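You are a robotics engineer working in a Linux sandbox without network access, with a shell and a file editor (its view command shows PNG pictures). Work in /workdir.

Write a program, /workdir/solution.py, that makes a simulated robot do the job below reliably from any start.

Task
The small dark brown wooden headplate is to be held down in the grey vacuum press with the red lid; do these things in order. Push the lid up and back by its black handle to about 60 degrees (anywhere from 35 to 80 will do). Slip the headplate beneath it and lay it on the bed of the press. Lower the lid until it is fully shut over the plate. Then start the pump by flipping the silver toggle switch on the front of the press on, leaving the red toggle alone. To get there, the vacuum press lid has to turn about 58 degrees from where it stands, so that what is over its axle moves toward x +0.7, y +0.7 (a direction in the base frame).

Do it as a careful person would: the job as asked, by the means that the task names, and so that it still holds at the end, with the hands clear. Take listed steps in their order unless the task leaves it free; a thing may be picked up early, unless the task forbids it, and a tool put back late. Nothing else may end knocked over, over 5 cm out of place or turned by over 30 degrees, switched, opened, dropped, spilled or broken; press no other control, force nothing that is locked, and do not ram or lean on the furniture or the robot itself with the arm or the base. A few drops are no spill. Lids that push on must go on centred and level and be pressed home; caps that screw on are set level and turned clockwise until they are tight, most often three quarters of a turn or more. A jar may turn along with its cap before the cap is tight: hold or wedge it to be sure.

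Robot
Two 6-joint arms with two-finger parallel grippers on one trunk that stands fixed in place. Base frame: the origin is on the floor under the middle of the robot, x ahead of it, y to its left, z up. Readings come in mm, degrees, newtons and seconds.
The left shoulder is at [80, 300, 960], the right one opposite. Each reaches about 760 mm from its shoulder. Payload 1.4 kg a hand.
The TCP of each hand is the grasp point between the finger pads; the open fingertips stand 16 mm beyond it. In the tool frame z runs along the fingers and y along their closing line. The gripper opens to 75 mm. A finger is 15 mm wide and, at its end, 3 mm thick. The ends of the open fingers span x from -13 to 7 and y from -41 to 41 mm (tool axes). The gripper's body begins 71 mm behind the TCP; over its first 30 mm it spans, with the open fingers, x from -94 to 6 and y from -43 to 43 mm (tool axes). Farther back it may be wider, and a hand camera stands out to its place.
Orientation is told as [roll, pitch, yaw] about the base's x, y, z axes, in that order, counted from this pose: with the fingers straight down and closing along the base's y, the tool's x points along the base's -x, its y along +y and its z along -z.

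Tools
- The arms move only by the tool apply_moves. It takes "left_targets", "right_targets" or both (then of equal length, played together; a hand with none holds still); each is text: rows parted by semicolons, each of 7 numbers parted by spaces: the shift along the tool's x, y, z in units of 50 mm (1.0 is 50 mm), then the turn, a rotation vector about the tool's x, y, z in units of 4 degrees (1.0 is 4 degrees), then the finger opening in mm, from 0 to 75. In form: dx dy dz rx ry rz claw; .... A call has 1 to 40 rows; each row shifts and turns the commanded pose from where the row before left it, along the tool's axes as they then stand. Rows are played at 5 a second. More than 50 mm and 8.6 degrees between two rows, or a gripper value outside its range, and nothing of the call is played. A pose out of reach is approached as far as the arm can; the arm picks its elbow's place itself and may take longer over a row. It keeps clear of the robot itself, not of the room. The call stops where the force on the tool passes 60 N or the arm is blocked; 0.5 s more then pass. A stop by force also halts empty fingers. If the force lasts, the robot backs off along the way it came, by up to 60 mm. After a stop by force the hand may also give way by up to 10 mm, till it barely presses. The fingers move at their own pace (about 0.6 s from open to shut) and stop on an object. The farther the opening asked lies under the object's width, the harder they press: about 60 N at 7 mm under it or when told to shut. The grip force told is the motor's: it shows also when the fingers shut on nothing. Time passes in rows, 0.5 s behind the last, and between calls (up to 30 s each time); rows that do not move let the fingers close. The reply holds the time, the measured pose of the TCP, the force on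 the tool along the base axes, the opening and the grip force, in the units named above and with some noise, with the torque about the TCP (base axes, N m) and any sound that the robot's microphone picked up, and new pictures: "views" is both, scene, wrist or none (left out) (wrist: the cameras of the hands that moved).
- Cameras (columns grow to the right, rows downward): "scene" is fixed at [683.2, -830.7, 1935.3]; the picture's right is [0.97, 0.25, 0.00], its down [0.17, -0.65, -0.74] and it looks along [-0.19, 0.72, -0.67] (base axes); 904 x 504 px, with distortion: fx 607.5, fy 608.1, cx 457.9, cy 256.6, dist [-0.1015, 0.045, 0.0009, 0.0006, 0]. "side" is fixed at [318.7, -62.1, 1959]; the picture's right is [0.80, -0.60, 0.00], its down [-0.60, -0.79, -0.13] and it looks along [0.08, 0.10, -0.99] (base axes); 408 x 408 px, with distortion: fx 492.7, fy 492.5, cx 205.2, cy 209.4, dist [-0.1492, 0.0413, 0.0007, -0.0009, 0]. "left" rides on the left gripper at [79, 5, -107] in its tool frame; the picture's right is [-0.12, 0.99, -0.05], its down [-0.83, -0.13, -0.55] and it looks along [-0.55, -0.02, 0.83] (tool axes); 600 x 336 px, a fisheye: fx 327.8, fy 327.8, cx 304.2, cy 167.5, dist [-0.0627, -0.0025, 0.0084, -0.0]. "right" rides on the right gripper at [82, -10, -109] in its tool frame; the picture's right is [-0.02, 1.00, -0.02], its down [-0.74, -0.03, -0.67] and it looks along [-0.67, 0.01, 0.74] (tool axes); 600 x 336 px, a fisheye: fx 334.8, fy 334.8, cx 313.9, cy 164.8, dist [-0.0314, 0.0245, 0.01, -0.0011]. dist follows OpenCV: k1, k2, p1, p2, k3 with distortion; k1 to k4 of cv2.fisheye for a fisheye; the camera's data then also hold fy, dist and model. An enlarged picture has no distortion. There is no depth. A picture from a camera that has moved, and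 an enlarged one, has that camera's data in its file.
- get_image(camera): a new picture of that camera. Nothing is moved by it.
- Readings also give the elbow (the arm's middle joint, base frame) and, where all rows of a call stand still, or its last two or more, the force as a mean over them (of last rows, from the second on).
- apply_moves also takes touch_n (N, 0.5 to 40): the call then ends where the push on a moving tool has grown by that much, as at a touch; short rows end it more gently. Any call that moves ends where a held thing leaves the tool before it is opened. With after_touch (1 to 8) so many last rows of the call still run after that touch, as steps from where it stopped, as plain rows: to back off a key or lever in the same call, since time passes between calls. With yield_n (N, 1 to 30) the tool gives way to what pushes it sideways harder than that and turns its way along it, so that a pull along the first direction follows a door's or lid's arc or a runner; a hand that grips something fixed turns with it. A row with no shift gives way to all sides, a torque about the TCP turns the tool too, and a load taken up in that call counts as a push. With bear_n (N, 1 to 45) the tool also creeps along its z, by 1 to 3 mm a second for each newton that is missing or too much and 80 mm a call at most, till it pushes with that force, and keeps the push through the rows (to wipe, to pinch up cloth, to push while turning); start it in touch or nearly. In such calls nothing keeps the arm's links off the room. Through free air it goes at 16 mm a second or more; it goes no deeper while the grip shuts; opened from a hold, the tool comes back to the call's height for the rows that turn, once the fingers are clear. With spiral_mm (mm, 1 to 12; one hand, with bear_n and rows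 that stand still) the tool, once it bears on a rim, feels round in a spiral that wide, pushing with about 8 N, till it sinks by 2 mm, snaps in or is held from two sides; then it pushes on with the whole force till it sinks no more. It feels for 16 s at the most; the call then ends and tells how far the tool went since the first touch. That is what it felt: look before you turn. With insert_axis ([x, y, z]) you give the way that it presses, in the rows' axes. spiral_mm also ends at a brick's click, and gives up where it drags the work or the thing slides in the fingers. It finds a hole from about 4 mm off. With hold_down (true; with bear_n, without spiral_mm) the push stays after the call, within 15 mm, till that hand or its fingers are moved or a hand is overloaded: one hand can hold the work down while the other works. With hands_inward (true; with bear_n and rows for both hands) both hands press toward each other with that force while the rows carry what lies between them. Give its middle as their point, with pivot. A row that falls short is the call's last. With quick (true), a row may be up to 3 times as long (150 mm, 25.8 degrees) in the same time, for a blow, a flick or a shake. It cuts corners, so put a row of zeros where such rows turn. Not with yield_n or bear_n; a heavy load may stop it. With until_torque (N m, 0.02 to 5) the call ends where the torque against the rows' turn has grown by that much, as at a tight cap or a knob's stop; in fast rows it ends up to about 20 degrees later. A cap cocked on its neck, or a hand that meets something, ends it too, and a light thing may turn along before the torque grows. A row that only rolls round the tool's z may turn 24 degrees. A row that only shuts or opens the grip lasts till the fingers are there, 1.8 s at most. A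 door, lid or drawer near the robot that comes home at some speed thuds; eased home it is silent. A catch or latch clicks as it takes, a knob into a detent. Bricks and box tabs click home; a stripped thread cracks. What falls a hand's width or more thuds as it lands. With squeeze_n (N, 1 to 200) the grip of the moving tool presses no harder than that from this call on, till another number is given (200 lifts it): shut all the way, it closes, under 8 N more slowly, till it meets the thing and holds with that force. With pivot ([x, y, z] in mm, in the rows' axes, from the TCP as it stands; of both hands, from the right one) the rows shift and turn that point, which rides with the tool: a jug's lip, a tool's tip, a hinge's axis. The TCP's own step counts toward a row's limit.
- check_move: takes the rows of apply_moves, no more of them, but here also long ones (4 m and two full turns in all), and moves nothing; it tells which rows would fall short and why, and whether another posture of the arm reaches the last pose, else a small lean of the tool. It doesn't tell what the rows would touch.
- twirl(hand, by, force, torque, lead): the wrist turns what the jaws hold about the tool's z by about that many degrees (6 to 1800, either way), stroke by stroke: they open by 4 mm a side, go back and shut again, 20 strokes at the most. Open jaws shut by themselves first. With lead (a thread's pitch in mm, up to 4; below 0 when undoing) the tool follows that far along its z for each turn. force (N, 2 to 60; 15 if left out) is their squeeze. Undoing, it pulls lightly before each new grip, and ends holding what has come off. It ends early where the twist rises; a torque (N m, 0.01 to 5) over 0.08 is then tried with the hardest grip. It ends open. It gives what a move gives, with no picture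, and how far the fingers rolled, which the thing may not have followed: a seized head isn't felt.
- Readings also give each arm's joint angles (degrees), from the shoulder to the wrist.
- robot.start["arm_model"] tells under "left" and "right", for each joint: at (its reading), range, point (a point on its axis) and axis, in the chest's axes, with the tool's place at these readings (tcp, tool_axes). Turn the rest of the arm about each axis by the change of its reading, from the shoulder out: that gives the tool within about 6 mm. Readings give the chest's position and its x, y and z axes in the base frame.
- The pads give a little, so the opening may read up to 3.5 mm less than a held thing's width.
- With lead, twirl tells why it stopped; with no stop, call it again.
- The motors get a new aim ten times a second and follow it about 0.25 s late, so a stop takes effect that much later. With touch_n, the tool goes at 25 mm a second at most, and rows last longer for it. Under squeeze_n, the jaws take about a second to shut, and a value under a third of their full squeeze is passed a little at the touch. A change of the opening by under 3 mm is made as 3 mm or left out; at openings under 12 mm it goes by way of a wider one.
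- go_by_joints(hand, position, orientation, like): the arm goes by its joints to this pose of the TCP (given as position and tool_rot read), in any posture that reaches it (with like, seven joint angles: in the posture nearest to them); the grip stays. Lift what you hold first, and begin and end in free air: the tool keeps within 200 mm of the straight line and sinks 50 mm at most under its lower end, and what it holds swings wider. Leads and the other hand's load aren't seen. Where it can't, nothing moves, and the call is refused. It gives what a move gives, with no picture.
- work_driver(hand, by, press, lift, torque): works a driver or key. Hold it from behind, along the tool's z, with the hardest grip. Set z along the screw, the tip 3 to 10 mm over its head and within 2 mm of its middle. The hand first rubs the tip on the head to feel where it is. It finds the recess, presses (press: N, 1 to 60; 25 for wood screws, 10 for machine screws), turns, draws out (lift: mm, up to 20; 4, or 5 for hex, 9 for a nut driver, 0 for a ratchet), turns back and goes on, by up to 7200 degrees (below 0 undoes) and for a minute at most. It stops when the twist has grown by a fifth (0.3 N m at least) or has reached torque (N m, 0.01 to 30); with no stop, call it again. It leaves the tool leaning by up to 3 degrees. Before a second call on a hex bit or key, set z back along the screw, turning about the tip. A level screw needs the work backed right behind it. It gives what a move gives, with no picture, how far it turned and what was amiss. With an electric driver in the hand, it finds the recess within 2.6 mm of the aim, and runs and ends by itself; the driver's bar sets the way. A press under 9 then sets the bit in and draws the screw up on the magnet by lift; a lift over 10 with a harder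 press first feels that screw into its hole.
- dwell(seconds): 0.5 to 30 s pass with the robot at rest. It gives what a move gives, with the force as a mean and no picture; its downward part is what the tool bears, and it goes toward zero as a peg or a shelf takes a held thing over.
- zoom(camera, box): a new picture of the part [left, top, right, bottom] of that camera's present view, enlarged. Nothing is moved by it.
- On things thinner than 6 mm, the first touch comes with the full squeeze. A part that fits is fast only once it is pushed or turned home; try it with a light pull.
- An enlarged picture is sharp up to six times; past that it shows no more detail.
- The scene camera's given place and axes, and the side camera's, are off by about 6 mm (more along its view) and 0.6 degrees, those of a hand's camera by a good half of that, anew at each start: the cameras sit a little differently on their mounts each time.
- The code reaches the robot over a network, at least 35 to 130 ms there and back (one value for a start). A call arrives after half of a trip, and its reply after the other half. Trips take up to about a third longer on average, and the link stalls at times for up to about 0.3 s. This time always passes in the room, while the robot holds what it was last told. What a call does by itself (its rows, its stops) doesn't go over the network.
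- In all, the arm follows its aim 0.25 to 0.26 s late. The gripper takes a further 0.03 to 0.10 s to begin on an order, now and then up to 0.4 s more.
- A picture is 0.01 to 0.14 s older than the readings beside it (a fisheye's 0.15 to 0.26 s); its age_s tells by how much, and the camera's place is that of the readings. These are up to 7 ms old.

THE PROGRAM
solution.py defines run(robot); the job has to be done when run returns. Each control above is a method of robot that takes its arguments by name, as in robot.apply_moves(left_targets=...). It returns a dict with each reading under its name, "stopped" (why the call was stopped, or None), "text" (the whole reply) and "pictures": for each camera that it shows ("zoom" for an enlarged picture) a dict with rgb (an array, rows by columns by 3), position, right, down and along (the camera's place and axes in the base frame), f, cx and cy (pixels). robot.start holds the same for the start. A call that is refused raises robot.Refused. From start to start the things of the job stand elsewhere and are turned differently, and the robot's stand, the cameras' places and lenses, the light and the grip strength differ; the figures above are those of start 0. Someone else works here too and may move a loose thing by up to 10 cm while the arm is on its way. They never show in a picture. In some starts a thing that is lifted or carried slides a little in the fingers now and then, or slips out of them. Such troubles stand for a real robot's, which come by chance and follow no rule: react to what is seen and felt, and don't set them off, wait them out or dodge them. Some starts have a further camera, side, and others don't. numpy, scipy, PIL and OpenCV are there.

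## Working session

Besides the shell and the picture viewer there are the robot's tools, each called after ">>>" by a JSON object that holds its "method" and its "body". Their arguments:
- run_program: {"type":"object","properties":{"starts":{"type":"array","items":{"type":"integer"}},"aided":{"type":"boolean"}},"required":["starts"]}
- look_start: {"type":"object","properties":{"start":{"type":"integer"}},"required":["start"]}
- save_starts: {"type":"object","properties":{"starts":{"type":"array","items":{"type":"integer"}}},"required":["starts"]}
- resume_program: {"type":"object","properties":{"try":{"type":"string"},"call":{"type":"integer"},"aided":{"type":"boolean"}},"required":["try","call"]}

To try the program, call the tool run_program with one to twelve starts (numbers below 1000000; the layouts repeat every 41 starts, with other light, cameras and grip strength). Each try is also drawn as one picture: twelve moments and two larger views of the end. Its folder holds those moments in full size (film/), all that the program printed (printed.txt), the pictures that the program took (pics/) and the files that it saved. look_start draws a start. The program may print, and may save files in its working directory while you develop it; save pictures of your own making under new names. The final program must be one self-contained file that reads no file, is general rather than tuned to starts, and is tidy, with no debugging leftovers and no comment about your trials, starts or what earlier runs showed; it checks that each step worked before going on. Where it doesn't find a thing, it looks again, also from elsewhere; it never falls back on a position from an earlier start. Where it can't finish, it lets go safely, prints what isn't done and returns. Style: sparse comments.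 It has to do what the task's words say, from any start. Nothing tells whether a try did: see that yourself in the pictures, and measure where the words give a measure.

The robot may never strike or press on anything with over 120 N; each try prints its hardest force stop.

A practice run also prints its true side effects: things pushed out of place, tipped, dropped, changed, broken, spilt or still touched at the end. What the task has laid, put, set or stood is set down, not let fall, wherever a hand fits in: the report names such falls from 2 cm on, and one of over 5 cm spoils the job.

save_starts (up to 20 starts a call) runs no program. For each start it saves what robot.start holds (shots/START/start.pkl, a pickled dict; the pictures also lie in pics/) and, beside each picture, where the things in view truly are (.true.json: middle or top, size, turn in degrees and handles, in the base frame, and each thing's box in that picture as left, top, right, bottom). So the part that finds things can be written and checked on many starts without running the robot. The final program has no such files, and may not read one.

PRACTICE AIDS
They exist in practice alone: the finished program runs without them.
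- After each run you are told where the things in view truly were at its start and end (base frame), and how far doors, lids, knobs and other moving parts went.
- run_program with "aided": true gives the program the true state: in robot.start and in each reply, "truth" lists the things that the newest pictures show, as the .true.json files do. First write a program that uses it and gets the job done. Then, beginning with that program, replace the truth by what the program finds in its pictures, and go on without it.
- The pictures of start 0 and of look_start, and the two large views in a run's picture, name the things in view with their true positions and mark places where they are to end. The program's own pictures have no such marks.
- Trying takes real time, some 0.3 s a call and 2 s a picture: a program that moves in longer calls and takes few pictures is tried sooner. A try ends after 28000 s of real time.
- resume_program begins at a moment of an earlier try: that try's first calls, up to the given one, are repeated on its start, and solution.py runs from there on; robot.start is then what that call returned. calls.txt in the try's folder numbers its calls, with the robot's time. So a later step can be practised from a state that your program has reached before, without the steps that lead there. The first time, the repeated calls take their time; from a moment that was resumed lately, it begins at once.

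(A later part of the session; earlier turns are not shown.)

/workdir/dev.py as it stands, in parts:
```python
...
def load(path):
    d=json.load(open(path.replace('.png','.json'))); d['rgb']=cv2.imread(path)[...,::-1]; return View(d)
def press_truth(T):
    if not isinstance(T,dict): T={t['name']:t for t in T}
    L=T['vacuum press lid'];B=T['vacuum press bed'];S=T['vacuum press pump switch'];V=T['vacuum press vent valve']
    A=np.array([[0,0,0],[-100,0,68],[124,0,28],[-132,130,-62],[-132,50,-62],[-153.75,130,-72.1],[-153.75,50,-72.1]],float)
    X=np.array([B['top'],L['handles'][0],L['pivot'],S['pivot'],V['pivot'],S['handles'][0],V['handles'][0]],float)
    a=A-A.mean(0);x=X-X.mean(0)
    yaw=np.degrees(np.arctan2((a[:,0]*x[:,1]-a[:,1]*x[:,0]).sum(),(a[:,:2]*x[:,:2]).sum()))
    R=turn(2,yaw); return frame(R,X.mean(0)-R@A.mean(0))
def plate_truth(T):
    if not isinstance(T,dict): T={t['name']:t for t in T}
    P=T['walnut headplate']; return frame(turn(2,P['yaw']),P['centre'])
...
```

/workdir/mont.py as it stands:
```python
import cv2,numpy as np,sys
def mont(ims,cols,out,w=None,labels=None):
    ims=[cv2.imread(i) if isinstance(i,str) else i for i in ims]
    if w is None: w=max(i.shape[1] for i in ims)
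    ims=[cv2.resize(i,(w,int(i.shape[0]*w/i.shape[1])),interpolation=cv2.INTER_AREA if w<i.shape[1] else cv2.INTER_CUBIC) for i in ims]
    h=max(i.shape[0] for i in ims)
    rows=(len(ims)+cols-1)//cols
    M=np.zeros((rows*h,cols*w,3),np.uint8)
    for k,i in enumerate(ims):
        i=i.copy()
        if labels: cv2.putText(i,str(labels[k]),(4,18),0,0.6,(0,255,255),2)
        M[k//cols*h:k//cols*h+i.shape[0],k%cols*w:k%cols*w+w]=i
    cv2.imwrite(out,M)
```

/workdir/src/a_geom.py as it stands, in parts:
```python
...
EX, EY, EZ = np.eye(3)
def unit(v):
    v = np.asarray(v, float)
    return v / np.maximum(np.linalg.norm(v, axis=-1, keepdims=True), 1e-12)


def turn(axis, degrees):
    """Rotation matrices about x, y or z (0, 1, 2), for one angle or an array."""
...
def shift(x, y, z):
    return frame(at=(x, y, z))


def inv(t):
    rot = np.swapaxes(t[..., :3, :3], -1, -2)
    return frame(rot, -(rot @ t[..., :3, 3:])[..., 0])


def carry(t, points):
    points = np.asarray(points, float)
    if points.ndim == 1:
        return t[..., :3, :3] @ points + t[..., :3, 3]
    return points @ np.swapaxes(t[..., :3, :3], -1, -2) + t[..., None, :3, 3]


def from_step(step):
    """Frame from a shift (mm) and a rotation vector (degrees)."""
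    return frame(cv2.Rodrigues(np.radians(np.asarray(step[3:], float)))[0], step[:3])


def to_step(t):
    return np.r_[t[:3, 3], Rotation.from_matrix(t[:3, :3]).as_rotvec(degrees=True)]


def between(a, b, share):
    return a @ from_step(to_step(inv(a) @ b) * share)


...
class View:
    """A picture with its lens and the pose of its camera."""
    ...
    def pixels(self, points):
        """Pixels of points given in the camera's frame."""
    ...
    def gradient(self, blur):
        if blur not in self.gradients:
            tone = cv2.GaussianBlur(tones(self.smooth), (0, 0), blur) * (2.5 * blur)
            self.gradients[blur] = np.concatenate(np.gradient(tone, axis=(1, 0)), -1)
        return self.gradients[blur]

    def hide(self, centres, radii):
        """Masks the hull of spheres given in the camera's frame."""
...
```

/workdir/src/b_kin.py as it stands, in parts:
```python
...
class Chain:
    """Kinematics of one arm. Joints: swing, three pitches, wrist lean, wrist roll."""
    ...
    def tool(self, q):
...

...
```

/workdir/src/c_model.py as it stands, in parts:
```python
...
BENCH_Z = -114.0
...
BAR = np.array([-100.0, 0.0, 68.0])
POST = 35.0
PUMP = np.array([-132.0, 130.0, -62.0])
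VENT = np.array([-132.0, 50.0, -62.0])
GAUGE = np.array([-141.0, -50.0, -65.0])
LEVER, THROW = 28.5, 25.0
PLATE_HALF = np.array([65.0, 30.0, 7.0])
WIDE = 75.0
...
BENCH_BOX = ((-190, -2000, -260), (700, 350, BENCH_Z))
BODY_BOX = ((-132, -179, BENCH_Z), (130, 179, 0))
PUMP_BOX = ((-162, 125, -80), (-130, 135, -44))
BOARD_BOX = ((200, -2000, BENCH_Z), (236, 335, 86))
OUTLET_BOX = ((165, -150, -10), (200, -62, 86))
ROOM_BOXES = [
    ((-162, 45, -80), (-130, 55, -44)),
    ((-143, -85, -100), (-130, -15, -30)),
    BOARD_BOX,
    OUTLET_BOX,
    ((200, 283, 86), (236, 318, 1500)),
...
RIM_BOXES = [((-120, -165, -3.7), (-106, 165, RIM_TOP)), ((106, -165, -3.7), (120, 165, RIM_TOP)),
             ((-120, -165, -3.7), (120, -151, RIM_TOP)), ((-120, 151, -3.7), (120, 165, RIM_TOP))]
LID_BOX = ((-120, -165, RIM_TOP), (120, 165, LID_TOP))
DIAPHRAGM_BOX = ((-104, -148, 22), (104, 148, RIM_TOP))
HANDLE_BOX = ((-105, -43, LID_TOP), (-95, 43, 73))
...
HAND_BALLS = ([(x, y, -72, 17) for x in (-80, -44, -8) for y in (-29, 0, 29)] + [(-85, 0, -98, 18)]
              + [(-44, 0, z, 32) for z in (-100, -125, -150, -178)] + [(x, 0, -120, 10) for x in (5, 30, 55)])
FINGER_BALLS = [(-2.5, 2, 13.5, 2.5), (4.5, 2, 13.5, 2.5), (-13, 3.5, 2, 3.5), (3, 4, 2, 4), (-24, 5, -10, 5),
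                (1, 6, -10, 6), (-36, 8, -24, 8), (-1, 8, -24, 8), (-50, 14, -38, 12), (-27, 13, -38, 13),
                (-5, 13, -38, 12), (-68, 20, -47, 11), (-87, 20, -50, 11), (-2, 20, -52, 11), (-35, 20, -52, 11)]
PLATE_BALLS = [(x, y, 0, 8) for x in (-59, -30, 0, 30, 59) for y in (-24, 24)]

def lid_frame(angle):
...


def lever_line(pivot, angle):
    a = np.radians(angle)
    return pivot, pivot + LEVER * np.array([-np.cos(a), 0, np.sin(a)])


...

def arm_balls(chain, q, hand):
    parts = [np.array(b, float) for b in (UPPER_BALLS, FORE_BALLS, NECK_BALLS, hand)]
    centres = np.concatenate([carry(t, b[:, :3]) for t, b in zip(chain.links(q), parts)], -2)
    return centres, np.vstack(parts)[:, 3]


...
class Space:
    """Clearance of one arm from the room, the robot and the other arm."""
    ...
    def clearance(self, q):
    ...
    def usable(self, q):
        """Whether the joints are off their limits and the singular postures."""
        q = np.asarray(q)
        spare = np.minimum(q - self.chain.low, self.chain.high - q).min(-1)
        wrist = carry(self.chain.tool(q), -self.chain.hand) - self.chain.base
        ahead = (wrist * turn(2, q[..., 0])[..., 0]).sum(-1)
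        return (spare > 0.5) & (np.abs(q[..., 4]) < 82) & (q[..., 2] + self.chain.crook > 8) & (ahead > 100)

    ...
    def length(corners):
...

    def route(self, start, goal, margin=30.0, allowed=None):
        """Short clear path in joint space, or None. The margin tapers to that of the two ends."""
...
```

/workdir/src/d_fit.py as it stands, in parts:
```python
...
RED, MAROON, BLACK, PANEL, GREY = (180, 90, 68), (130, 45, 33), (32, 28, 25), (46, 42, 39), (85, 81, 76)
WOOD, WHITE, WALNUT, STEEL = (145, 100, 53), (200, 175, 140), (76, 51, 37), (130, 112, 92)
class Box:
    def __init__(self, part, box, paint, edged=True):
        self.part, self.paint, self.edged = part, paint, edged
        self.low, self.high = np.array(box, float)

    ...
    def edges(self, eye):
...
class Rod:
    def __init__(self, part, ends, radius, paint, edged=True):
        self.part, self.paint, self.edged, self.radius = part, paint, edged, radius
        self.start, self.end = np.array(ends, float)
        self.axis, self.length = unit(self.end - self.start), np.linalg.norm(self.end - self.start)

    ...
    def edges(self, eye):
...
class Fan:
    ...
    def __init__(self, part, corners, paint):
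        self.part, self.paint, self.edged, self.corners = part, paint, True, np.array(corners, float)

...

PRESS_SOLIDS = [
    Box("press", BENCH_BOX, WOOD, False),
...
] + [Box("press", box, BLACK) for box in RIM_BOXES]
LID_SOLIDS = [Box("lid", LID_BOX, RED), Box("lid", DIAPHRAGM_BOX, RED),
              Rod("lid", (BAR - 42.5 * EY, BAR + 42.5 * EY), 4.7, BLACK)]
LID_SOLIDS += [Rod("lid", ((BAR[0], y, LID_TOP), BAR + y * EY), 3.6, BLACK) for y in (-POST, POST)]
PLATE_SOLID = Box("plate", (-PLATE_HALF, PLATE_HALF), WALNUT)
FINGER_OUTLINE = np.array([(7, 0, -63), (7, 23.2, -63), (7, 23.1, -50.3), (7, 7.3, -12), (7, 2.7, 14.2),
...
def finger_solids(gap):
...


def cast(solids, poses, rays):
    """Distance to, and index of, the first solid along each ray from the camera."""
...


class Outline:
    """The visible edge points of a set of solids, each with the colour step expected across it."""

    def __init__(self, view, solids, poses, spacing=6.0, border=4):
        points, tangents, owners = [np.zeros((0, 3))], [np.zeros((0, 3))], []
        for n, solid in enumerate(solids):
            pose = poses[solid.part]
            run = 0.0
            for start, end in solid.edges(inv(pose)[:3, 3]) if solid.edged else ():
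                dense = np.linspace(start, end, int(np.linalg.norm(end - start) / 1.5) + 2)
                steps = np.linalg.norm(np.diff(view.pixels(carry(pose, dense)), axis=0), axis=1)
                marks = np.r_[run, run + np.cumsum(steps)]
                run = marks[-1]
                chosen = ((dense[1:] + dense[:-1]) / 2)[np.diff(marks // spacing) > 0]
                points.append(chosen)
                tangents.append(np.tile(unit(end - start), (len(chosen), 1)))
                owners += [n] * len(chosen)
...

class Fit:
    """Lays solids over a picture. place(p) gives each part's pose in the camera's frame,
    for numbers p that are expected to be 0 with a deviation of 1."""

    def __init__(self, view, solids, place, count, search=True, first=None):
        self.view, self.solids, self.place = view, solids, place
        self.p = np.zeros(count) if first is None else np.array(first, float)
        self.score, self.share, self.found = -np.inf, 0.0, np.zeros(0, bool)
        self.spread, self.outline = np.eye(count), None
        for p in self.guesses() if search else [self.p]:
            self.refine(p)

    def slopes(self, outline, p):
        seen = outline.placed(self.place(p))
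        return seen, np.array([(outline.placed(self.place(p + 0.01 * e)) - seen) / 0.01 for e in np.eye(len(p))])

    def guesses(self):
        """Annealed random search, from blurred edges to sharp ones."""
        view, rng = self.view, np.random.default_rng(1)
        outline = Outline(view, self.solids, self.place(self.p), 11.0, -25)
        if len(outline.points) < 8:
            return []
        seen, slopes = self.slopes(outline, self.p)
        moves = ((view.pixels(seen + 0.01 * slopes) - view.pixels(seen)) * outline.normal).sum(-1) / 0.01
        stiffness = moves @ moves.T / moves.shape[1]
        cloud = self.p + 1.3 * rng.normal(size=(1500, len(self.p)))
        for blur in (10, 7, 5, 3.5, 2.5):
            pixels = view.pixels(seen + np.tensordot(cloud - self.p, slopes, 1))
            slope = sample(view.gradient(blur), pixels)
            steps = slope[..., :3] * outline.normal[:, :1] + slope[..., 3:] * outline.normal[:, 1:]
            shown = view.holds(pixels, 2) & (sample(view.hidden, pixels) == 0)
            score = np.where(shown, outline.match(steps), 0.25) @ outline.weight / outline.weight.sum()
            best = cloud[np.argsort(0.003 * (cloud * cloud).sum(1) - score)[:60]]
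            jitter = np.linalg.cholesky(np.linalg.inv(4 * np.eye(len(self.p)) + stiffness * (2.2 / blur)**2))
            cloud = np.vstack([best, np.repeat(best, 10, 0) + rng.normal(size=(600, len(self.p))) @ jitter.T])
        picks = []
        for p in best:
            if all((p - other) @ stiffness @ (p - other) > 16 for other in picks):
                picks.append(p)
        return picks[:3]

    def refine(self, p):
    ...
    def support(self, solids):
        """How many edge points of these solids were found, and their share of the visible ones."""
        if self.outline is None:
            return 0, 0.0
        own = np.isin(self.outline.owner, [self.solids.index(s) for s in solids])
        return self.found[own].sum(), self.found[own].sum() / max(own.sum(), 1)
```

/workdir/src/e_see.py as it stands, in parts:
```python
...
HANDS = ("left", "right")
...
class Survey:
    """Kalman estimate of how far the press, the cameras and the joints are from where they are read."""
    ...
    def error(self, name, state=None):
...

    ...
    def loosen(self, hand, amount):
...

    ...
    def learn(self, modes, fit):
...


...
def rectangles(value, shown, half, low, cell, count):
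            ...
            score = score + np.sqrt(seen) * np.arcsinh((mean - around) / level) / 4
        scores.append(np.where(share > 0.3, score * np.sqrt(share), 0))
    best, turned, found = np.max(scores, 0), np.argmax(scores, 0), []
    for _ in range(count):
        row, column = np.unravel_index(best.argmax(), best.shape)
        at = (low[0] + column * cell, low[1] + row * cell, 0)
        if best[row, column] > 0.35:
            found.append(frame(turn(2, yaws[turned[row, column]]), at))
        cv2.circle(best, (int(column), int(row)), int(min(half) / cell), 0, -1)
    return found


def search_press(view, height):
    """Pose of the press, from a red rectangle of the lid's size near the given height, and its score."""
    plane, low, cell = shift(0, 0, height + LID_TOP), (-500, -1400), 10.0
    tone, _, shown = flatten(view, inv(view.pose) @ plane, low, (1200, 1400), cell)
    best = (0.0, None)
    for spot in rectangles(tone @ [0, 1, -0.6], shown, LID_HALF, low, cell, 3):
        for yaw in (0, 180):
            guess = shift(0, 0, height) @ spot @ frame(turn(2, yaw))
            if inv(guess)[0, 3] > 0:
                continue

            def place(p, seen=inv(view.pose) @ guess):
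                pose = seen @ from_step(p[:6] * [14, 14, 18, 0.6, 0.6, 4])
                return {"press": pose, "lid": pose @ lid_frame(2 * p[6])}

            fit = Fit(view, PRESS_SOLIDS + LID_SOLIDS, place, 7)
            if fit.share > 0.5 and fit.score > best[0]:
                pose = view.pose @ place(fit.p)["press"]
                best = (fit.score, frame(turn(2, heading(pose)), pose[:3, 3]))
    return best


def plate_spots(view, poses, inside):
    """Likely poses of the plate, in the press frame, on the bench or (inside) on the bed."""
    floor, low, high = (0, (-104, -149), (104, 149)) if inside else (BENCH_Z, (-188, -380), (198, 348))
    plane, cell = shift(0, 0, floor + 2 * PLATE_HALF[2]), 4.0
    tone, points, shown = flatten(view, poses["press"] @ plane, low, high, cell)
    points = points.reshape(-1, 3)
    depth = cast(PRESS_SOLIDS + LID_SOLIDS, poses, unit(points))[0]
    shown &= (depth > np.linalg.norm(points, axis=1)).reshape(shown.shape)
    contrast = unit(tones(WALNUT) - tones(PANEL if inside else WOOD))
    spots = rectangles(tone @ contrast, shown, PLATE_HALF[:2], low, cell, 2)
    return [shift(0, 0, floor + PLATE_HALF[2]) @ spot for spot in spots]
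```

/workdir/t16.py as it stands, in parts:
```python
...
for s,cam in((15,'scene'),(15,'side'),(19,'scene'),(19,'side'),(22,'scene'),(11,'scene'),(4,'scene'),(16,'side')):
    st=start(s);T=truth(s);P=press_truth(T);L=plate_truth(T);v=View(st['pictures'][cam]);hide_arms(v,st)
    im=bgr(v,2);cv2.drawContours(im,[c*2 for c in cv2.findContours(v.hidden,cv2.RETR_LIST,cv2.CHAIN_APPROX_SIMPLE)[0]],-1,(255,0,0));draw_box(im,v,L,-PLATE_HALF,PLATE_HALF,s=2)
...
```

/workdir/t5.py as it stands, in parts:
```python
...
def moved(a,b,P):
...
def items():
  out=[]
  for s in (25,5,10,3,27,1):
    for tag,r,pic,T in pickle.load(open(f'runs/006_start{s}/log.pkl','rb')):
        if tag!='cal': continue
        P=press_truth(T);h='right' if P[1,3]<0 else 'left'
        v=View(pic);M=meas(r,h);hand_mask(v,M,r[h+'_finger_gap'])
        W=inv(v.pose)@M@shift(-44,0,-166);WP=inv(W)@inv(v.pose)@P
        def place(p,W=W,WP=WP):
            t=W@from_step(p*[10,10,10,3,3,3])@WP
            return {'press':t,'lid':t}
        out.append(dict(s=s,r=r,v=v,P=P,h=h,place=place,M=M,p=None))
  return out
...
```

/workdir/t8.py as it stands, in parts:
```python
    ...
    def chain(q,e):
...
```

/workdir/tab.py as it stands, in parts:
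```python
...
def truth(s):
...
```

View /workdir/v/a.png

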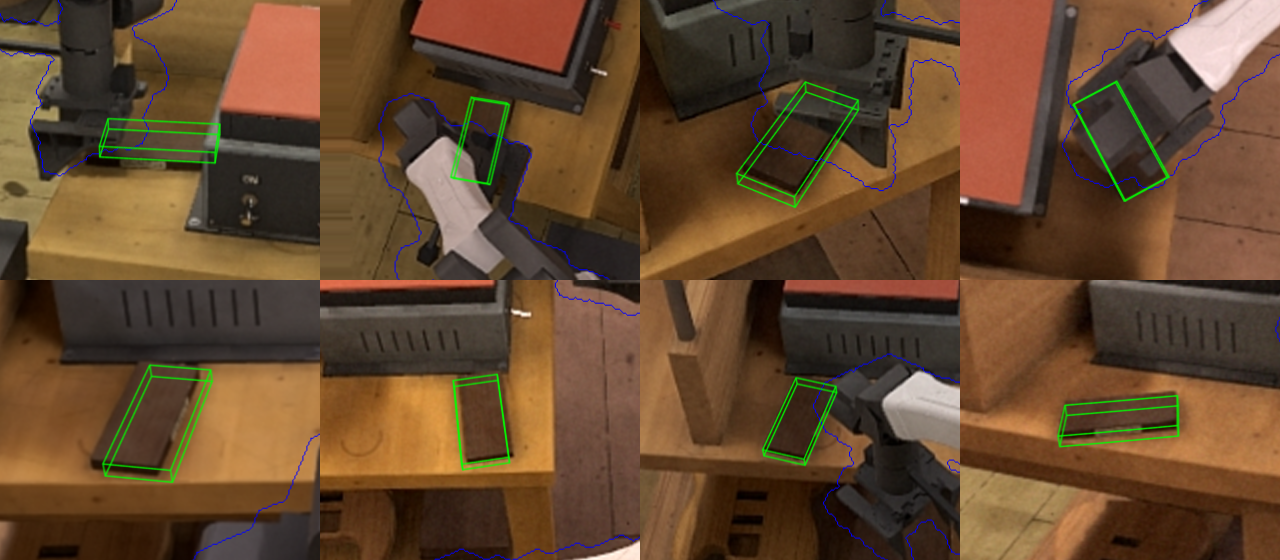

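```bash
cd /workdir && python - <<'E'
import pickle
L=pickle.load(open('runs/008_start25/log.pkl','rb'));print(list(L[3][2]));print(L[3][2]['text'][-300:]);print(list(L[2][2]))
t=open('src/d_fit.py').read()
t=t.replace('''    def __init__(self, part, box, paint, edged=True):
        self.part, self.paint, self.edged = part, paint, edged''','''    def __init__(self, part, box, paint):
        self.part, self.paint = part, paint''')
t=t.replace('''    def __init__(self, part, ends, radius, paint, edged=True):
        self.part, self.paint, self.edged, self.radius = part, paint, edged, radius''','''    def __init__(self, part, ends, radius, paint):
        self.part, self.paint, self.radius = part, paint, radius''')
t=t.replace("self.part, self.paint, self.edged, self.corners = part, paint, True, np.array(corners, float)","self.part, self.paint, self.corners = part, paint, np.array(corners, float)")
a=t.index('PRESS_SOLIDS = [');b=t.index('LID_SOLIDS = [')
t=t[:a]+'''BACKDROP = [
    Box("press", BENCH_BOX, WOOD),
    Box("press", BOARD_BOX, WOOD),
    Box("press", OUTLET_BOX, None),
    Box("press", ((-110, -155, -4), (110, 155, 0)), BLACK),
    Rod("press", (GAUGE + 10 * EX, GAUGE), 35, PANEL),
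]
PRESS_SOLIDS = [
    Box("press", ((-130.3, -198.5, BENCH_Z), (130.3, 198.5, BENCH_Z + 1.5)), GREY),
    Box("press", ((-130.5, -178, BENCH_Z + 1.5), (130, 178, -3.7)), GREY),
    Box("press", ((-131, -174.6, BENCH_Z + 1.6), (-125, 174.6, -11)), PANEL),
    Rod("press", (GAUGE, GAUGE - 0.2 * EX), 32.8, WHITE),
    Rod("press", carry(lever_frame(-THROW, VENT), LEVER_ENDS), 3.9, MAROON),
] + [Box("press", box, BLACK) for box in RIM_BOXES]
'''+t[b:]
t=t.replace('''PLATE_SOLID = Box''','''FIXTURES = PRESS_SOLIDS + LID_SOLIDS + BACKDROP
LEVER_SOLID = Rod("lever", LEVER_ENDS, 3.6, STEEL)
PLATE_SOLID = Box''')
t=t.replace('''def __init__(self, view, solids, poses, spacing=6.0, border=4):''','''def __init__(self, view, traced, others, poses, spacing=6.0, border=4):
        solids = traced + others''')
t=t.replace('''        for n, solid in enumerate(solids):
            pose = poses''','''        for n, solid in enumerate(traced):
            pose = poses''')
t=t.replace("solid.edges(inv(pose)[:3, 3]) if solid.edged else ():","solid.edges(inv(pose)[:3, 3]):")
a=t.index('class Fit:');b=t.index('    def slopes')
t=t[:a]+'''class Fit:
    """Lays the edges of the traced solids over a picture. place(p) gives each part's pose in the
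    camera's frame, for numbers p that are expected to be 0 with a deviation of 1."""

    def __init__(self, view, traced, others, place, count):
        self.view, self.traced, self.others, self.place = view, traced, others, place
        self.p, self.spread, self.outline = np.zeros(count), np.eye(count), None
        self.score, self.share, self.found = -np.inf, 0.0, np.zeros(0, bool)
        for p in [self.p] + self.guesses():
            self.refine(p)

'''+t[b:]
t=t.replace("Outline(view, self.solids, self.place","Outline(view, self.traced, self.others, self.place").replace("self.solids.index(s)","self.traced.index(s)")
open('src/d_fit.py','w').write(t)

t=open('src/c_model.py').read()
a=t.index('def lever_line');b=t.index('def arm_balls')
t=t[:a]+'''def lever_frame(angle, pivot=PUMP):
    return frame(turn(1, angle), pivot)


def hand_balls(lens, gap, load=None, slack=0.0):
    """Spheres of the hand. Fingers and load are shrunk by slack: they may come that much closer to things."""
    finger = np.array(FINGER_BALLS) + [0, gap / 2, 0, -slack]
    parts = [HAND_BALLS, [np.r_[carry(lens, -12 * EZ), 21]], finger, finger * [1, -1, 1, 1]]
    if load is not None:
        plate = np.array(PLATE_BALLS, float)
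        parts.append(np.c_[carry(load, plate[:, :3]), plate[:, 3] - slack])
    return np.vstack(parts)


def finger_distance(points, gap):
    """Distance of points, in the tool frame, from the wedge that the fingers sweep as they close."""
    x, y, z = np.moveaxis(points, -1, 0)
    thick = np.interp(z, (-50, -12, 14), (23, 7.3, 2.7))
    return np.max([x - 7, z - 16, 0.72 * (z - 16) - 0.69 * (x + 5.5), np.abs(y) - gap / 2 - thick], 0)


'''+t[b:]
t=t.replace("LEVER, THROW = 28.5, 25.0","LEVER_ENDS = np.array([[0, 0, 0], [-28.5, 0, 0]])\nTHROW = 25.0")
t=t.replace("BODY_BOX = ","LITTER_BOX = ((-190, -400, BENCH_Z), (200, 350, BENCH_Z + 16))\nFLANGE_BOX = ((-131, -199, BENCH_Z), (131, 199, BENCH_Z + 5))\nBODY_BOX = ")
t=t.replace("ROOM_BOXES = [\n","ROOM_BOXES = [\n    BENCH_BOX,\n    FLANGE_BOX,\n    BODY_BOX,\n")
t=t.replace("PLATE_BALLS = [(x, y, 0, 8) for x in (-59, -30, 0, 30, 59) for y in (-24, 24)]","PLATE_BALLS = [(x, y, 0, 8) for x in range(-60, 61, 20) for y in (-25, 0, 25) if y or abs(x) == 60]")
t=t.replace("        return (spare > 0.5) & (np.abs(q[..., 4]) < 82) & (q[..., 2] + self.chain.crook > 8) & (ahead > 100)","        bent = q[..., 2] + self.chain.crook > 8\n        return (spare > 0.5) & (q[..., 1] > -42) & bent & (np.abs(q[..., 4]) < 80) & (ahead > 100)")
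open('src/c_model.py','w').write(t)

t=open('src/e_see.py').read()
t=t.replace("Fit(view, PRESS_SOLIDS + LID_SOLIDS, place, 7)","Fit(view, PRESS_SOLIDS + LID_SOLIDS, BACKDROP, place, 7)")
t=t.replace('''    depth = cast(PRESS_SOLIDS + LID_SOLIDS, poses, unit(points))[0]
    shown &= (depth > np.linalg.norm(points, axis=1)).reshape(shown.shape)
''','''    depth, behind = cast(FIXTURES, poses, unit(points))
    ground = [n for n, solid in enumerate(FIXTURES) if solid.paint == (BLACK if inside else WOOD)]
    shown &= ((depth > np.linalg.norm(points, axis=1)) & np.isin(behind, ground)).reshape(shown.shape)
''').replace("low, cell, 2)","low, cell, 3)").replace("int(min(half) / cell)","int(np.mean(half) / cell)")
open('src/e_see.py','w').write(t)
E
cat > src/f_arm.py <<'E'
from e_see import *  # build

STIFFNESS = np.array([80, 80, 80, 10, 10, 10]) * 1000 * np.radians(1)**2
DOWN = np.diag([-1.0, 1.0, -1.0])


class Setback(Exception):
    """A step went wrong in a way that a new attempt may mend."""


def distance(a, b):
    """Difference of two poses in mm, a degree counting as one."""
    return np.linalg.norm(to_step(inv(a) @ b))


class Arm:
    """Moves one arm. Joint angles are the true ones, and poses are in the press frame."""

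    def __init__(self, robot, hand, survey):
        self.robot, self.hand, self.survey = robot, hand, survey
        self.reading = robot.start
        self.chain = Chain(robot.start["arm_model"][hand], np.array(robot.start["chest position"]))
        self.limits = self.chain.low, self.chain.high
        self.aim = self.as_read()
        self.home = self.chain.solve(self.aim)[0]
        self.mount = inv(self.aim) @ View(robot.start["pictures"][hand]).pose
        self.gap, self.load = WIDE, None
        self.sightings, self.sighted_at = 0, self.home

    def read(self, name):
        return self.reading[f"{self.hand}_{name}"]

    def as_read(self):
        rot = Rotation.from_euler("xyz", self.read("tool_rot"), degrees=True).as_matrix()
        return frame(rot @ DOWN, self.read("position"))

    def offsets(self, state=None):
        return self.survey.error((self.hand, "joints"), state)

    def joints(self):
        return self.chain.solve(self.as_read())[0] + self.offsets()

    def lens(self, state=None):
        return self.mount @ from_step(self.survey.error((self.hand, "lens"), state))

    def site(self, state=None):
        """The press in the chain's frame. The reading is taken to be nearly true at the first pose."""
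        read, true = self.chain.tool([self.home, self.home + self.offsets(state)])[:, :3, 3]
        stand = from_step(self.survey.error((self.hand, "stand"), state))
        return frame(at=true) @ stand @ frame(at=-read) @ self.survey.press(state)

    def here(self):
        return inv(self.site()) @ self.chain.tool(self.joints())

    def solve(self, poses):
        self.chain.low = self.limits[0] + np.maximum(self.offsets(), 0)
        self.chain.high = self.limits[1] + np.minimum(self.offsets(), 0)
        return self.chain.solve(self.site() @ poses)

    def balls(self):
        centres, radii = arm_balls(self.chain, self.joints(), hand_balls(self.lens(), WIDE, self.load))
        return carry(inv(self.site()), centres), radii

    def play(self, path, **options):
        poses = self.chain.tool(np.array(path) - self.offsets())
        rows = []
        for pose in poses:
            step = to_step(inv(self.aim) @ pose)
            parts = int(max(np.linalg.norm(step[:3]) / 40, np.linalg.norm(step[3:]) / 8)) + 1
            marks = [between(self.aim, pose, k / parts) for k in range(parts + 1)]
            for a, b in zip(marks, marks[1:]):
                row = np.r_[to_step(inv(a) @ b) / [50, 50, 50, 4, 4, 4], self.gap]
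                rows.append(" ".join(f"{x:.5f}" for x in row))
            self.aim = pose
        for first in range(0, len(rows), 40):
            targets = {f"{self.hand}_targets": ";".join(rows[first:first + 40])}
            self.reading = self.robot.apply_moves(**targets, **options)
            if self.reading["stopped"]:
                self.aim = self.as_read()
                raise Setback(f"the {self.hand} arm was stopped: {self.reading['stopped']}")

    def grip(self, gap, squeeze=None):
        self.gap = gap
        options = {"squeeze_n": squeeze} if squeeze else {}
        row = f"0 0 0 0 0 0 {gap}"
        self.reading = self.robot.apply_moves(**{f"{self.hand}_targets": f"{row};{row}"}, **options)
        return self.read("finger_gap")

    def pause(self, seconds=0.5):
        self.reading = self.robot.dwell(seconds=seconds)

    def follow(self, path):
        """Plays a path that begins where the arm stands."""
        self.aim = self.as_read()
        self.play(path)

    def line(self, pose, step=12.0):
        here = self.here()
        parts = int(distance(here, pose) / step) + 1
        self.follow(self.solve(np.array([between(here, pose, (k + 1) / parts) for k in range(parts)]))[0])

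    def settle(self, pose, tolerance=1.8):
        """Goes straight to a pose in free air, and takes out what friction leaves of the way."""
        self.line(pose)
        added = 0.0
        for _ in range(4):
            miss = distance(self.here(), pose)
            if miss < tolerance or added + miss > 20:
                break
            added += miss
            self.line(pose)
        if distance(self.here(), pose) > tolerance + 4:
            raise Setback(f"the {self.hand} hand is held up")

    def lead(self, q, force):
        """How far the soft joints must be aimed ahead to push with a force, and the give in mm."""
        points = self.chain.tool(q + 0.01 * np.eye(7, 6))[:, :3, 3]
        slope = (points[:6] - points[6]) @ self.site()[:3, :3] / 0.01
        ahead = slope @ force / STIFFNESS
        return ahead, ahead @ slope

    def push(self, q, force):
        aim = np.clip(q + self.lead(q, force)[0], self.chain.low + 1, self.chain.high - 1)
        aim[2] = max(aim[2], 6 - self.chain.crook)
        start = self.chain.solve(self.aim)[0] + self.offsets()
        self.play(np.linspace(start, aim, int(Space.length([start, aim]) / 12) + 2)[1:])

    def drive(self, poses, contact, stride, most, bearing=0.0, finish=0.0, tolerance=3.0):
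        """Moves a load along poses, raising the push till the point in contact keeps up. Tells the share done."""
        path, points = self.solve(poses)[0], carry(poses, contact)
        ways = unit(np.gradient(points, axis=0))
        marks = np.r_[0, np.cumsum(np.linalg.norm(np.diff(points, axis=0), axis=1))]
        holding = self.read("finger_gap") > 2.5
        force, goal, before = 0.0, None, 0.0
        for _ in range(60):
            point = carry(self.here(), contact)
            n = np.linalg.norm(points - point, axis=1).argmin()
            done = marks[n] + (point - points[n]) @ ways[n]
            lost = holding and self.read("finger_gap") < 2
            if done > marks[-1] - tolerance or force > most or lost or np.linalg.norm(point - points[n]) > 30:
                break
            if goal is not None:
                change = np.clip(0.7 * (marks[goal] - done) / (self.lead(path[n], ways[n])[1] @ ways[n]), -4, 4)
                force += max(change, 0.8) if done < before + 1 else change
            goal, before = min(np.searchsorted(marks, done + stride), len(marks) - 1), done
            self.push(path[goal], force * ways[goal] - bearing * EZ)
        if finish and done > marks[-1] - tolerance and not lost:
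            self.push(path[-1], (max(force, 0) + finish) * ways[-1])
        self.relax()
        return done / marks[-1]

    def relax(self):
        """Takes the aim back to where the arm is, so that nothing springs when the grip opens."""
        self.push(self.joints(), np.zeros(3))
E
cat > src/g_cell.py <<'E'
from f_arm import *  # build

REST = np.array([0.0, -30.0, 105.0, 75.0, 0.0, 0.0])


class Cell:
    """What is known of the press, the plate and the arms, and the means to look and to get about."""

    def __init__(self, robot):
        self.robot, self.survey = robot, Survey()
        self.arms = [Arm(robot, hand, self.survey) for hand in HANDS]
        pictures = robot.start["pictures"]
        self.cameras = {name: View(pictures[name]) for name in ("side", "scene") if name in pictures}
        self.lid, self.lid_doubt = 0.0, 3.0
        self.plate, self.load = None, None
        self.viewpoints = []

    def mask_arms(self, view, arms):
        for arm in arms:
            centres, radii = arm.balls()
            for centre, radius in zip(carry(inv(view.pose) @ self.survey.press(), centres), radii):
                view.hide(centre[None], radius[None] + 8)
        return view

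    def fixed_view(self, camera, point=(0, 0, 0), radius=300):
        """An enlarged picture, and the press's pose in it as a function of the survey's state."""
        whole = self.cameras[camera]
        seen = carry(inv(whole.pose) @ self.survey.press(), point)
        half = np.minimum(whole.focal[0] * radius / max(seen[2], 300), whole.size / 2)
        centre = np.clip(whole.pixels(seen), half, whole.size - half)
        box = [int(x) for x in np.r_[centre - half, centre + half]]
        view = self.mask_arms(View(self.robot.zoom(camera=camera, box=box)["pictures"]["zoom"]), self.arms)
        return view, lambda state: inv(view.pose @ from_step(self.survey.error(camera, state))) @ self.survey.press(state)

    def hand_view(self, arm):
        arm.pause()
        view = View(self.robot.get_image(camera=arm.hand)["pictures"][arm.hand])
        q = arm.joints() - arm.offsets()
        self.survey.loosen(arm.hand, 0.1 + min(Space.length([q, arm.sighted_at]) / 300, 1))
        arm.sighted_at = q
        self.mask_hand(arm, view)
        return view, lambda state: inv(arm.chain.tool(q + arm.offsets(state)) @ arm.lens(state)) @ arm.site(state)

    def mask_hand(self, arm, view):
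        """Checks how the camera sits by the outline of the open fingers, and masks the gripper."""
        body = np.array([(x, y, -72) for x in (-90, 0) for y in range(-60, 61, 30)])
        view.hide(carry(inv(arm.lens()), body), np.full(len(body), 11.0))
        fingers = finger_solids(arm.read("finger_gap"))
        if arm.gap == WIDE and arm.sightings < 4:
            modes = self.survey.modes(lambda state: inv(arm.lens(state)))
            fit = Fit(view, fingers, [], lambda p: {"hand": inv(arm.lens(self.survey.state + modes @ p))}, 6)
            if fit.share > 0.55:
                self.survey.learn(modes, fit)
        for finger in fingers:
            corners = finger.corners
            dense = np.linspace(corners, np.roll(corners, -1, 0), 6, axis=1).reshape(-1, 3)
            outline = view.pixels(carry(inv(arm.lens()), dense[6:-6])).round().astype(np.int32)
            cv2.fillPoly(view.hidden, [outline], 255)
            cv2.polylines(view.hidden, [outline], True, 255, 13)

    def look(self, source, *where):
        """Takes a picture with an arm or a fixed camera, and lays the press over it."""
        view, pose = self.hand_view(source) if source in self.arms else self.fixed_view(source, *where)
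        for wide in (1, 3):
            modes = self.survey.modes(pose)

            def place(p):
                press = pose(self.survey.state + wide * modes @ p[:6])
                return {"press": press, "lid": press @ lid_frame(self.lid + wide * self.lid_doubt * p[6])}

            fit = Fit(view, PRESS_SOLIDS + LID_SOLIDS, BACKDROP, place, 7)
            if fit.share > 0.55 and fit.found.sum() > 30:
                self.survey.cov += (wide**2 - 1) * modes @ modes.T
                self.survey.learn(wide * modes, fit)
                count, share = fit.support(LID_SOLIDS)
                if count > 20 and share > 0.5:
                    self.lid += wide * self.lid_doubt * fit.p[6]
                    self.lid_doubt = max(wide * self.lid_doubt * np.sqrt(fit.spread[6, 6]), 0.4)
                if source in self.arms:
                    source.sightings += 1
                break
        return view, pose

    def trace(self, sight, solid, pose, doubt):
        """Fits one solid, expected at a pose in the press frame, in a picture that was looked at."""
        view, press_pose = sight
        modes = self.survey.modes(press_pose)

        def place(p):
            press = press_pose(self.survey.state + modes @ p[:6])
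            return {"press": press, "lid": press @ lid_frame(self.lid), solid.part: press @ pose @ from_step(p[6:] * doubt)}

        fit = Fit(view, [solid], FIXTURES, place, 12)
        return fit, modes, pose @ from_step(fit.p[6:] * doubt)

    def spot_plate(self, sight):
        """Seeks the plate on the bench and on the bed in one picture. Tells whether it was seen."""
        view, press_pose = sight
        press = press_pose(self.survey.state)
        poses = {"press": press, "lid": press @ lid_frame(self.lid)}
        spots = plate_spots(view, poses, False) + plate_spots(view, poses, True)
        doubt, best = np.array([7, 7, 0, 0, 0, 6]), None
        for spot in spots + ([] if self.plate is None else [self.plate]):
            fit, modes, pose = self.trace(sight, PLATE_SOLID, spot, doubt)
            sure = (np.sqrt(np.diag(fit.spread)[6:]) * doubt).max() < 5
            if sure and fit.share > 0.65 and fit.found.sum() >= 15 and (not best or fit.score > best[0].score):
                best = fit, modes, pose
        if best:
            self.survey.learn(best[1], best[0])
            self.plate = best[2]
        return bool(best)

    def space(self, arm, gap=WIDE, load=None, slack=0.0, lid=None, spare=()):
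        """The room as an arm has to mind it, but for the spared boxes."""
        site = arm.site()
        fixed = [box for box in ROOM_BOXES + RIM_BOXES + [PUMP_BOX, LITTER_BOX] if box not in spare]
        moving = [box for box in (LID_BOX, DIAPHRAGM_BOX, HANDLE_BOX) if box not in spare]
        boxes = [(site, fixed), (site @ lid_frame(self.lid if lid is None else lid), moving)]
        return Space(arm.chain, hand_balls(arm.lens(), gap, load, slack), boxes)

    def travel(self, arm, goal, allowed=None):
        """Takes an arm to joint angles on a clear way, the other arm resting."""
        other = self.arms[1 - self.arms.index(arm)]
        if goal is not REST:
            self.rest(other)
        space = self.space(arm, max(arm.gap, arm.read("finger_gap")), arm.load)
        centres, radii = other.balls()
        space.other = carry(arm.site(), centres), radii
        for margin in (28, 18) if arm.sightings > 1 else (45, 32):
            path = space.route(arm.joints(), goal, margin, allowed)
            if path is not None:
                return arm.follow(path[1:])
        raise Setback(f"no clear way for the {arm.hand} arm")

    def rest(self, arm):
        if np.abs(arm.joints() - REST).max() > 8:
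            self.travel(arm, REST)

    def go(self, arm, pose, allowed=None):
        self.travel(arm, arm.solve(pose)[0], allowed)

    def look_at(self, arm, point, ranges=(220, 290, 360), heights=(25, 40, 55)):
        """Looks at a point with a hand's camera, from a place that was not used before."""
        far, height, around, roll = grid(ranges, heights, range(-110, 111, 20), range(0, 360, 30))
        rot = turn(2, around) @ turn(1, 90 + height)
        eyes = point - far[:, None] * rot[..., 2]
        cameras = frame(rot @ turn(2, roll) @ turn(0, -9), eyes)
        poses = cameras @ inv(arm.lens())
        origin = frame(at=-np.asarray(point, float))
        free = cast(FIXTURES, {"press": origin, "lid": origin @ lid_frame(self.lid)}, -rot[..., 2])[0] > far
        cost = np.where(free, np.linalg.norm(arm.solve(poses)[0] - arm.joints(), axis=1) / 80, np.inf)
        for eye in self.viewpoints[-3:]:
            cost += np.maximum(180 - np.linalg.norm(eyes - eye, axis=1), 0) / 50
        _, n = choose(arm, cost, [(self.space(arm), poses, 30 if arm.sightings > 1 else 50)])
        if n is None:
            raise Setback(f"the {arm.hand} hand has no place to look from")
        self.viewpoints.append(eyes[n])
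        self.go(arm, poses[n])
        return self.look(arm)

    def calibrate(self, arm):
        for _ in range(5):
            if arm.sightings > 1:
                return
            self.look_at(arm, (-140, 60, 30))
        raise Setback(f"the {arm.hand} camera doesn't find the press")


def grid(*axes):
    return [a.ravel() for a in np.meshgrid(*[np.array(axis, float) for axis in axes], indexing="ij")]


def choose(arm, cost, stages):
    """Cost and index of the best candidate. Each stage is a space, a pose for every candidate and the
    clearance that it needs; being near a limit or an obstacle adds to the cost."""
    cost = np.array(cost, float)
    joints, spare = np.zeros((len(stages), len(cost), 6)), np.full(len(cost), 12.0)
    alive = np.flatnonzero(np.isfinite(cost))
    for q, (space, poses, _) in zip(joints, stages):
        q[alive], left = arm.solve(poses[alive])
        spare[alive] = np.minimum(spare[alive], left)
        alive = alive[left > 1.5]
        alive = alive[space.usable(q[alive])]
    cost += (12 - spare) / 5
    alive = alive[np.argsort(cost[alive])]
    best = (np.inf, None)
    for first in range(0, len(alive), 150):
        batch = alive[first:first + 150]
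        if cost[batch[0]] >= best[0]:
            break
        room = np.full(len(batch), 14.0)
        for q, (space, _, need) in zip(joints, stages):
            keep = room >= 0
            room[keep] = np.minimum(room[keep], space.clearance(q[batch[keep]]) - need)
        total = np.where(room >= 0, cost[batch] + (14 - room) / 4, np.inf)
        best = min(best, (total.min(), batch[total.argmin()]), key=lambda pair: pair[0])
    return best
E
cat > src/h_plan.py <<'E'
from g_cell import *  # build


class Stroke:
    """A way to swing a hinged part by pinching a rod on it. The rod may turn between the pads."""

    def __init__(self, part, arm, angles, grip, twists, cost):
        self.part, self.arm, self.angles, self.grip, self.twists, self.cost = part, arm, angles, grip, twists, cost
        self.contact = np.array([0, 0, grip[1]])

    def poses(self, shares):
        shares = np.asarray(shares, float)
        angle, about_rod, about_pads = (a + shares * (b - a) for a, b in (self.angles, *self.twists))
        return self.part.pinch(angle, *self.grip, about_rod, about_pads)


class Hinged:
    """A part that swings, with a rod along the y of the frame rod by which it is moved."""

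    def __init__(self, cell):
        self.cell = cell

    def pinch(self, angle, along, depth, about_rod, about_pads):
        rot = turn(1, about_rod) @ np.array([EZ, EX, EY]) @ turn(1, about_pads)
        at = np.multiply.outer(along, EY) - np.asarray(depth)[..., None] * rot[..., 2]
        return self.frame(angle) @ self.rod @ frame(rot, at)

    def stages(self, arm, angle, poses, free):
        """What must be clear while the rod is held, and (free) while the hand comes or goes."""
        if not free:
            return [(self.space(arm, angle, 10), poses, 10)]
        space = self.space(arm, angle, self.gap)
        return [(space, poses @ shift(0, 0, -back), 10) for back in (0, 18, 40)]

    def plan(self, arm, start, end):
        along, depth, about_rod, about_pads = grid(self.places, self.depths, *[range(0, 360, 6)] * 2)
        last = self.pinch(end, along, depth, about_rod, about_pads)
        cost = self.cost(arm, end, last, end > start) + (depth - min(self.depths)) / 3
        rod_turn, pad_turn = grid(range(-60, 61, 6), range(-60, 61, 6))
        best = None
        for _ in range(3):
            last_cost, n = choose(arm, cost, self.stages(arm, end, last, True))
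            if n is None or (best and last_cost > best.cost):
                break
            stages, first_cost = [], 0
            for share in (0, 0.25, 0.5, 0.75):
                angle = start + share * (end - start)
                poses = self.pinch(angle, along[n], depth[n], about_rod[n] + (1 - share) * rod_turn,
                                   about_pads[n] + (1 - share) * pad_turn)
                stages += self.stages(arm, angle, poses, share == 0)
                first_cost = np.maximum(first_cost, self.cost(arm, angle, poses, end > start))
            first_cost, m = choose(arm, first_cost + np.hypot(rod_turn, pad_turn) / 40, stages)
            if m is not None and (not best or last_cost + first_cost < best.cost):
                twists = (about_rod[n] + rod_turn[m], about_rod[n]), (about_pads[n] + pad_turn[m], about_pads[n])
                best = Stroke(self, arm, (start, end), (along[n], depth[n]), twists, last_cost + first_cost)
            cost[(last[:, :3, :3] * last[n, :3, :3]).sum((1, 2)) > 2.6] = np.inf
        return best


class Lid(Hinged):
    rod, places, depths, gap = frame(at=BAR), range(-18, 19, 6), (2, 7), 24
    frame = staticmethod(lid_frame)

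    def space(self, arm, angle, gap):
        return self.cell.space(arm, gap, slack=7, lid=angle, spare=[HANDLE_BOX])

    def cost(self, arm, angle, poses, rising):
        posts = carry(lid_frame(angle), [(BAR[0], y, z) for y in (-POST, POST) for z in (40, 48, 56, 62)])
        room = finger_distance(carry(inv(poses), posts), self.gap).min(-1) - 3.6
        return np.where(room > 2.5, np.maximum(9 - room, 0) / 3, np.inf)


class Lever(Hinged):
    rod, places, depths, gap = frame(turn(2, 90)), (21,), (8,), 28
    frame = staticmethod(lever_frame)

    def space(self, arm, angle, gap):
        return self.cell.space(arm, gap, slack=6, spare=[PUMP_BOX, LITTER_BOX])

    def cost(self, arm, angle, poses, rising):
        return 2 * np.abs(poses[:, 2, 1]) + 2 * (1 - poses[:, 0, 2])
E
cat > off.py <<'E'
from dev import *
import time
class Fake:
    def __init__(s,n): s.start=start(n)
def offline(n,Cell):
    c=Cell(Fake(n));T=truth(n);c.survey.guess=press_truth(T);c.plate=inv(c.survey.guess)@plate_truth(T);c.plate[2,3]=-107;return c
E
cat > t17.py <<'E'
from off import *
from h_plan import *
for s in map(int,sys.argv[1:]):
    c=offline(s,Cell);o=[s];t=time.time()
    for arm in c.arms:
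        o+=['|',arm.hand[0],carry(inv(arm.site()),arm.chain.base).round().astype(int)]
        for end in (60,54,48,44,41,38,35,32,28,24):
            k=Lid(c).plan(arm,0,end)
            if k: o+=[end,round(k.cost,1),np.array(k.grip).astype(int),np.array(k.twists).astype(int).ravel()];break
        k=Lever(c).plan(arm,-25,25);o+=['sw',k and round(k.cost,1)]
    print(*o,round(time.time()-t,1),flush=True)
E
export OMP_NUM_THREADS=1; (python t17.py $(seq 0 14) > v/o1 2>&1 & python t17.py $(seq 15 29) > v/o2 2>&1; wait); cat v/o1 v/o2
```

```text
['stopped', 'text', 'clock', 'left_position', 'left_tool_rot', 'left_ft_force', 'left_mean force', 'left_moment', 'left_finger_gap', 'left_grasp_force', 'left_joint angles', 'left_elbow', 'right_position', 'right_tool_rot', 'right_ft_force', 'right_mean force', 'right_moment', 'right_finger_gap', 'right_grasp_force', 'right_joint angles', 'right_elbow', 'chest position', 'chest axes']
: [-0.01, 0.1, 0.18]
right_moment: [-0.01, 0.01, 0.01]
right_finger_gap: 74.9
right_grasp_force: 0.1
right_joint angles: [-15.5, 7.2, 0.0, 119.0, 53.1, 89.6, -16.0]
right_elbow: [111.0, -313.9, 1222.1]
chest position: [-0.1, 0.1, 960.0]
chest axes: [[1.0, 0.0, 0.0], [0.0, 1.0, 0.0], [0.0, 0.0, 1.0]]
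['stopped', 'text', 'clock', 'left_position', 'left_tool_rot', 'left_ft_force', 'left_moment', 'left_finger_gap', 'left_grasp_force', 'left_joint angles', 'left_elbow', 'right_position', 'right_tool_rot', 'right_ft_force', 'right_moment', 'right_finger_gap', 'right_grasp_force', 'right_joint angles', 'right_elbow', "left joints allow a turn about the tool's z of", 'chest position', 'chest axes']
0 | l [-256  577  -11] 44 11.2 [0 7] [  6  12 336 294] sw 6.8 | r [-655  128  -11] 35 5.3 [12  2] [384 354 342 336] sw 4.9 1.1
1 | l [-402  505   -7] 41 10.3 [0 7] [ 24   6 348 300] sw 5.1 | r [-811   67   -7] sw 4.7 1.0
2 | l [-487  492   -7] 35 10.1 [12  7] [390 354 342 318] sw 4.9 | r [-550 -105   -7] 44 4.7 [12  2] [378 354 -12   0] sw 4.8 1.0
3 | l [-386  454   -6] 48 9.9 [0 7] [ 18  12 342 294] sw 5.2 | r [-859   85   -6] sw 4.7 0.9
4 | l [-363  678  -10] sw 8.0 | r [-741  212  -10] 24 6.5 [6 2] [384 354 342 330] sw 4.9 1.3
5 | l [-364  321  -12] 54 6.2 [0 2] [ 30   6 318 306] sw 5.3 | r [-964  319  -12] sw None 0.7
6 | l [-107  572  -22] 60 7.4 [18  2] [150 126 318 312] sw 9.0 | r [-706  549  -22] sw 4.7 0.8
7 | l [-571  466   -5] 28 7.3 [6 7] [402 354 324 318] sw 4.9 | r [-606 -133   -5] 41 6.6 [-6  2] [204 174 162 150] sw 4.9 1.2
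8 | l [-514  544  -13] 24 8.6 [6 7] [378 354 324 318] sw 4.7 | r [-946  128  -13] sw None 1.1
9 | l [-565  671  -17] sw 4.7 | r [-597   72  -17] 41 6.0 [12  2] [384 354 342 336] sw 5.0 1.1
10 | l [-612  614  -21] sw 4.7 | r [-542   18  -21] 44 4.6 [12  2] [378 354 348 348] sw 5.0 1.1
11 | l [-502  662  -23] sw 4.7 | r [-563   65  -23] 44 6.9 [12  2] [384 354 342 336] sw 5.0 1.0
12 | l [-609  628  -20] sw 4.7 | r [-555   31  -20] 44 5.7 [0 2] [378 354 348 342] sw 5.0 1.1
13 | l [-949  233  -23] sw None | r [-525 -192  -23] 44 5.2 [-6  2] [204 174 162 150] sw 4.9 0.9
14 | l [-633  688  -17] sw 11.4 | r [-604   89  -17] 41 7.3 [6 2] [384 354 342 330] sw 5.0 1.1
15 | l [-264  469  -22] 54 8.4 [-12   7] [ 12  12 330 294] sw 5.7 | r [-864  467  -22] sw None 0.8
16 | l [-416  378   -9] 48 6.7 [6 7] [396 354 336 318] sw 4.9 | r [-841  -45   -9] sw 4.7 0.9
17 | l [-570  622  -15] sw 4.7 | r [-549   23  -15] 44 4.6 [6 2] [378 354 348 348] sw 5.0 1.1
18 | l [-550  695  -12] sw 9.4 | r [-570   95  -12] 44 6.5 [12  2] [384 354 342 336] sw 5.2 1.0
19 | l [-302  530  -14] 44 7.4 [0 2] [ 18  18 324 294] sw 5.4 | r [-686   69  -14] 32 4.8 [12  2] [378 354 348 342] sw 4.9 1.1
20 | l [-627  612   -9] sw 4.7 | r [-668   14   -9] 35 5.7 [12  2] [378 354 348 348] sw 4.8 1.3
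21 | l [-604  653  -11] sw 4.7 | r [-578   54  -11] 41 4.7 [-12   2] [198 174 168 180] sw 5.0 1.2
22 | l [-555  639  -14] sw 4.7 | r [-568   39  -14] 44 6.3 [12  2] [378 354 348 342] sw 5.0 1.1
23 | l [-576  568  -18] sw 4.7 | r [-643  -29  -18] 35 4.7 [-12   2] [198 174 168 180] sw 4.9 1.3
24 | l [-413  537  -14] 35 9.8 [0 7] [  6   6 312 300] sw 5.0 | r [-872  151  -14] sw 4.7 1.0
25 | l [-415  597  -16] 24 7.6 [0 7] [ 36   6 312 300] sw 5.4 | r [-487    1  -16] 48 4.6 [12  2] [378 354 354 354] sw 5.4 1.1
26 | l [-588  663  -10] sw 4.7 | r [-600   63  -10] 41 5.6 [12  2] [384 354 342 336] sw 5.0 1.1
27 | l [-488  511   -6] 32 8.5 [6 7] [396 354 324 318] sw 4.9 | r [-547  -86   -6] 44 4.6 [-12   2] [198 174 174 174] sw 4.8 1.1
28 | l [-602  644  -10] sw 4.7 | r [-590   44  -10] 41 4.6 [6 2] [378 354 348 348] sw 5.0 1.1
29 | l [-209  578  -15] 44 9.6 [6 7] [156 144 312 306] sw 7.8 | r [-638  158  -15] 35 4.8 [6 2] [384 354 342 336] sw 5.0 1.1
```

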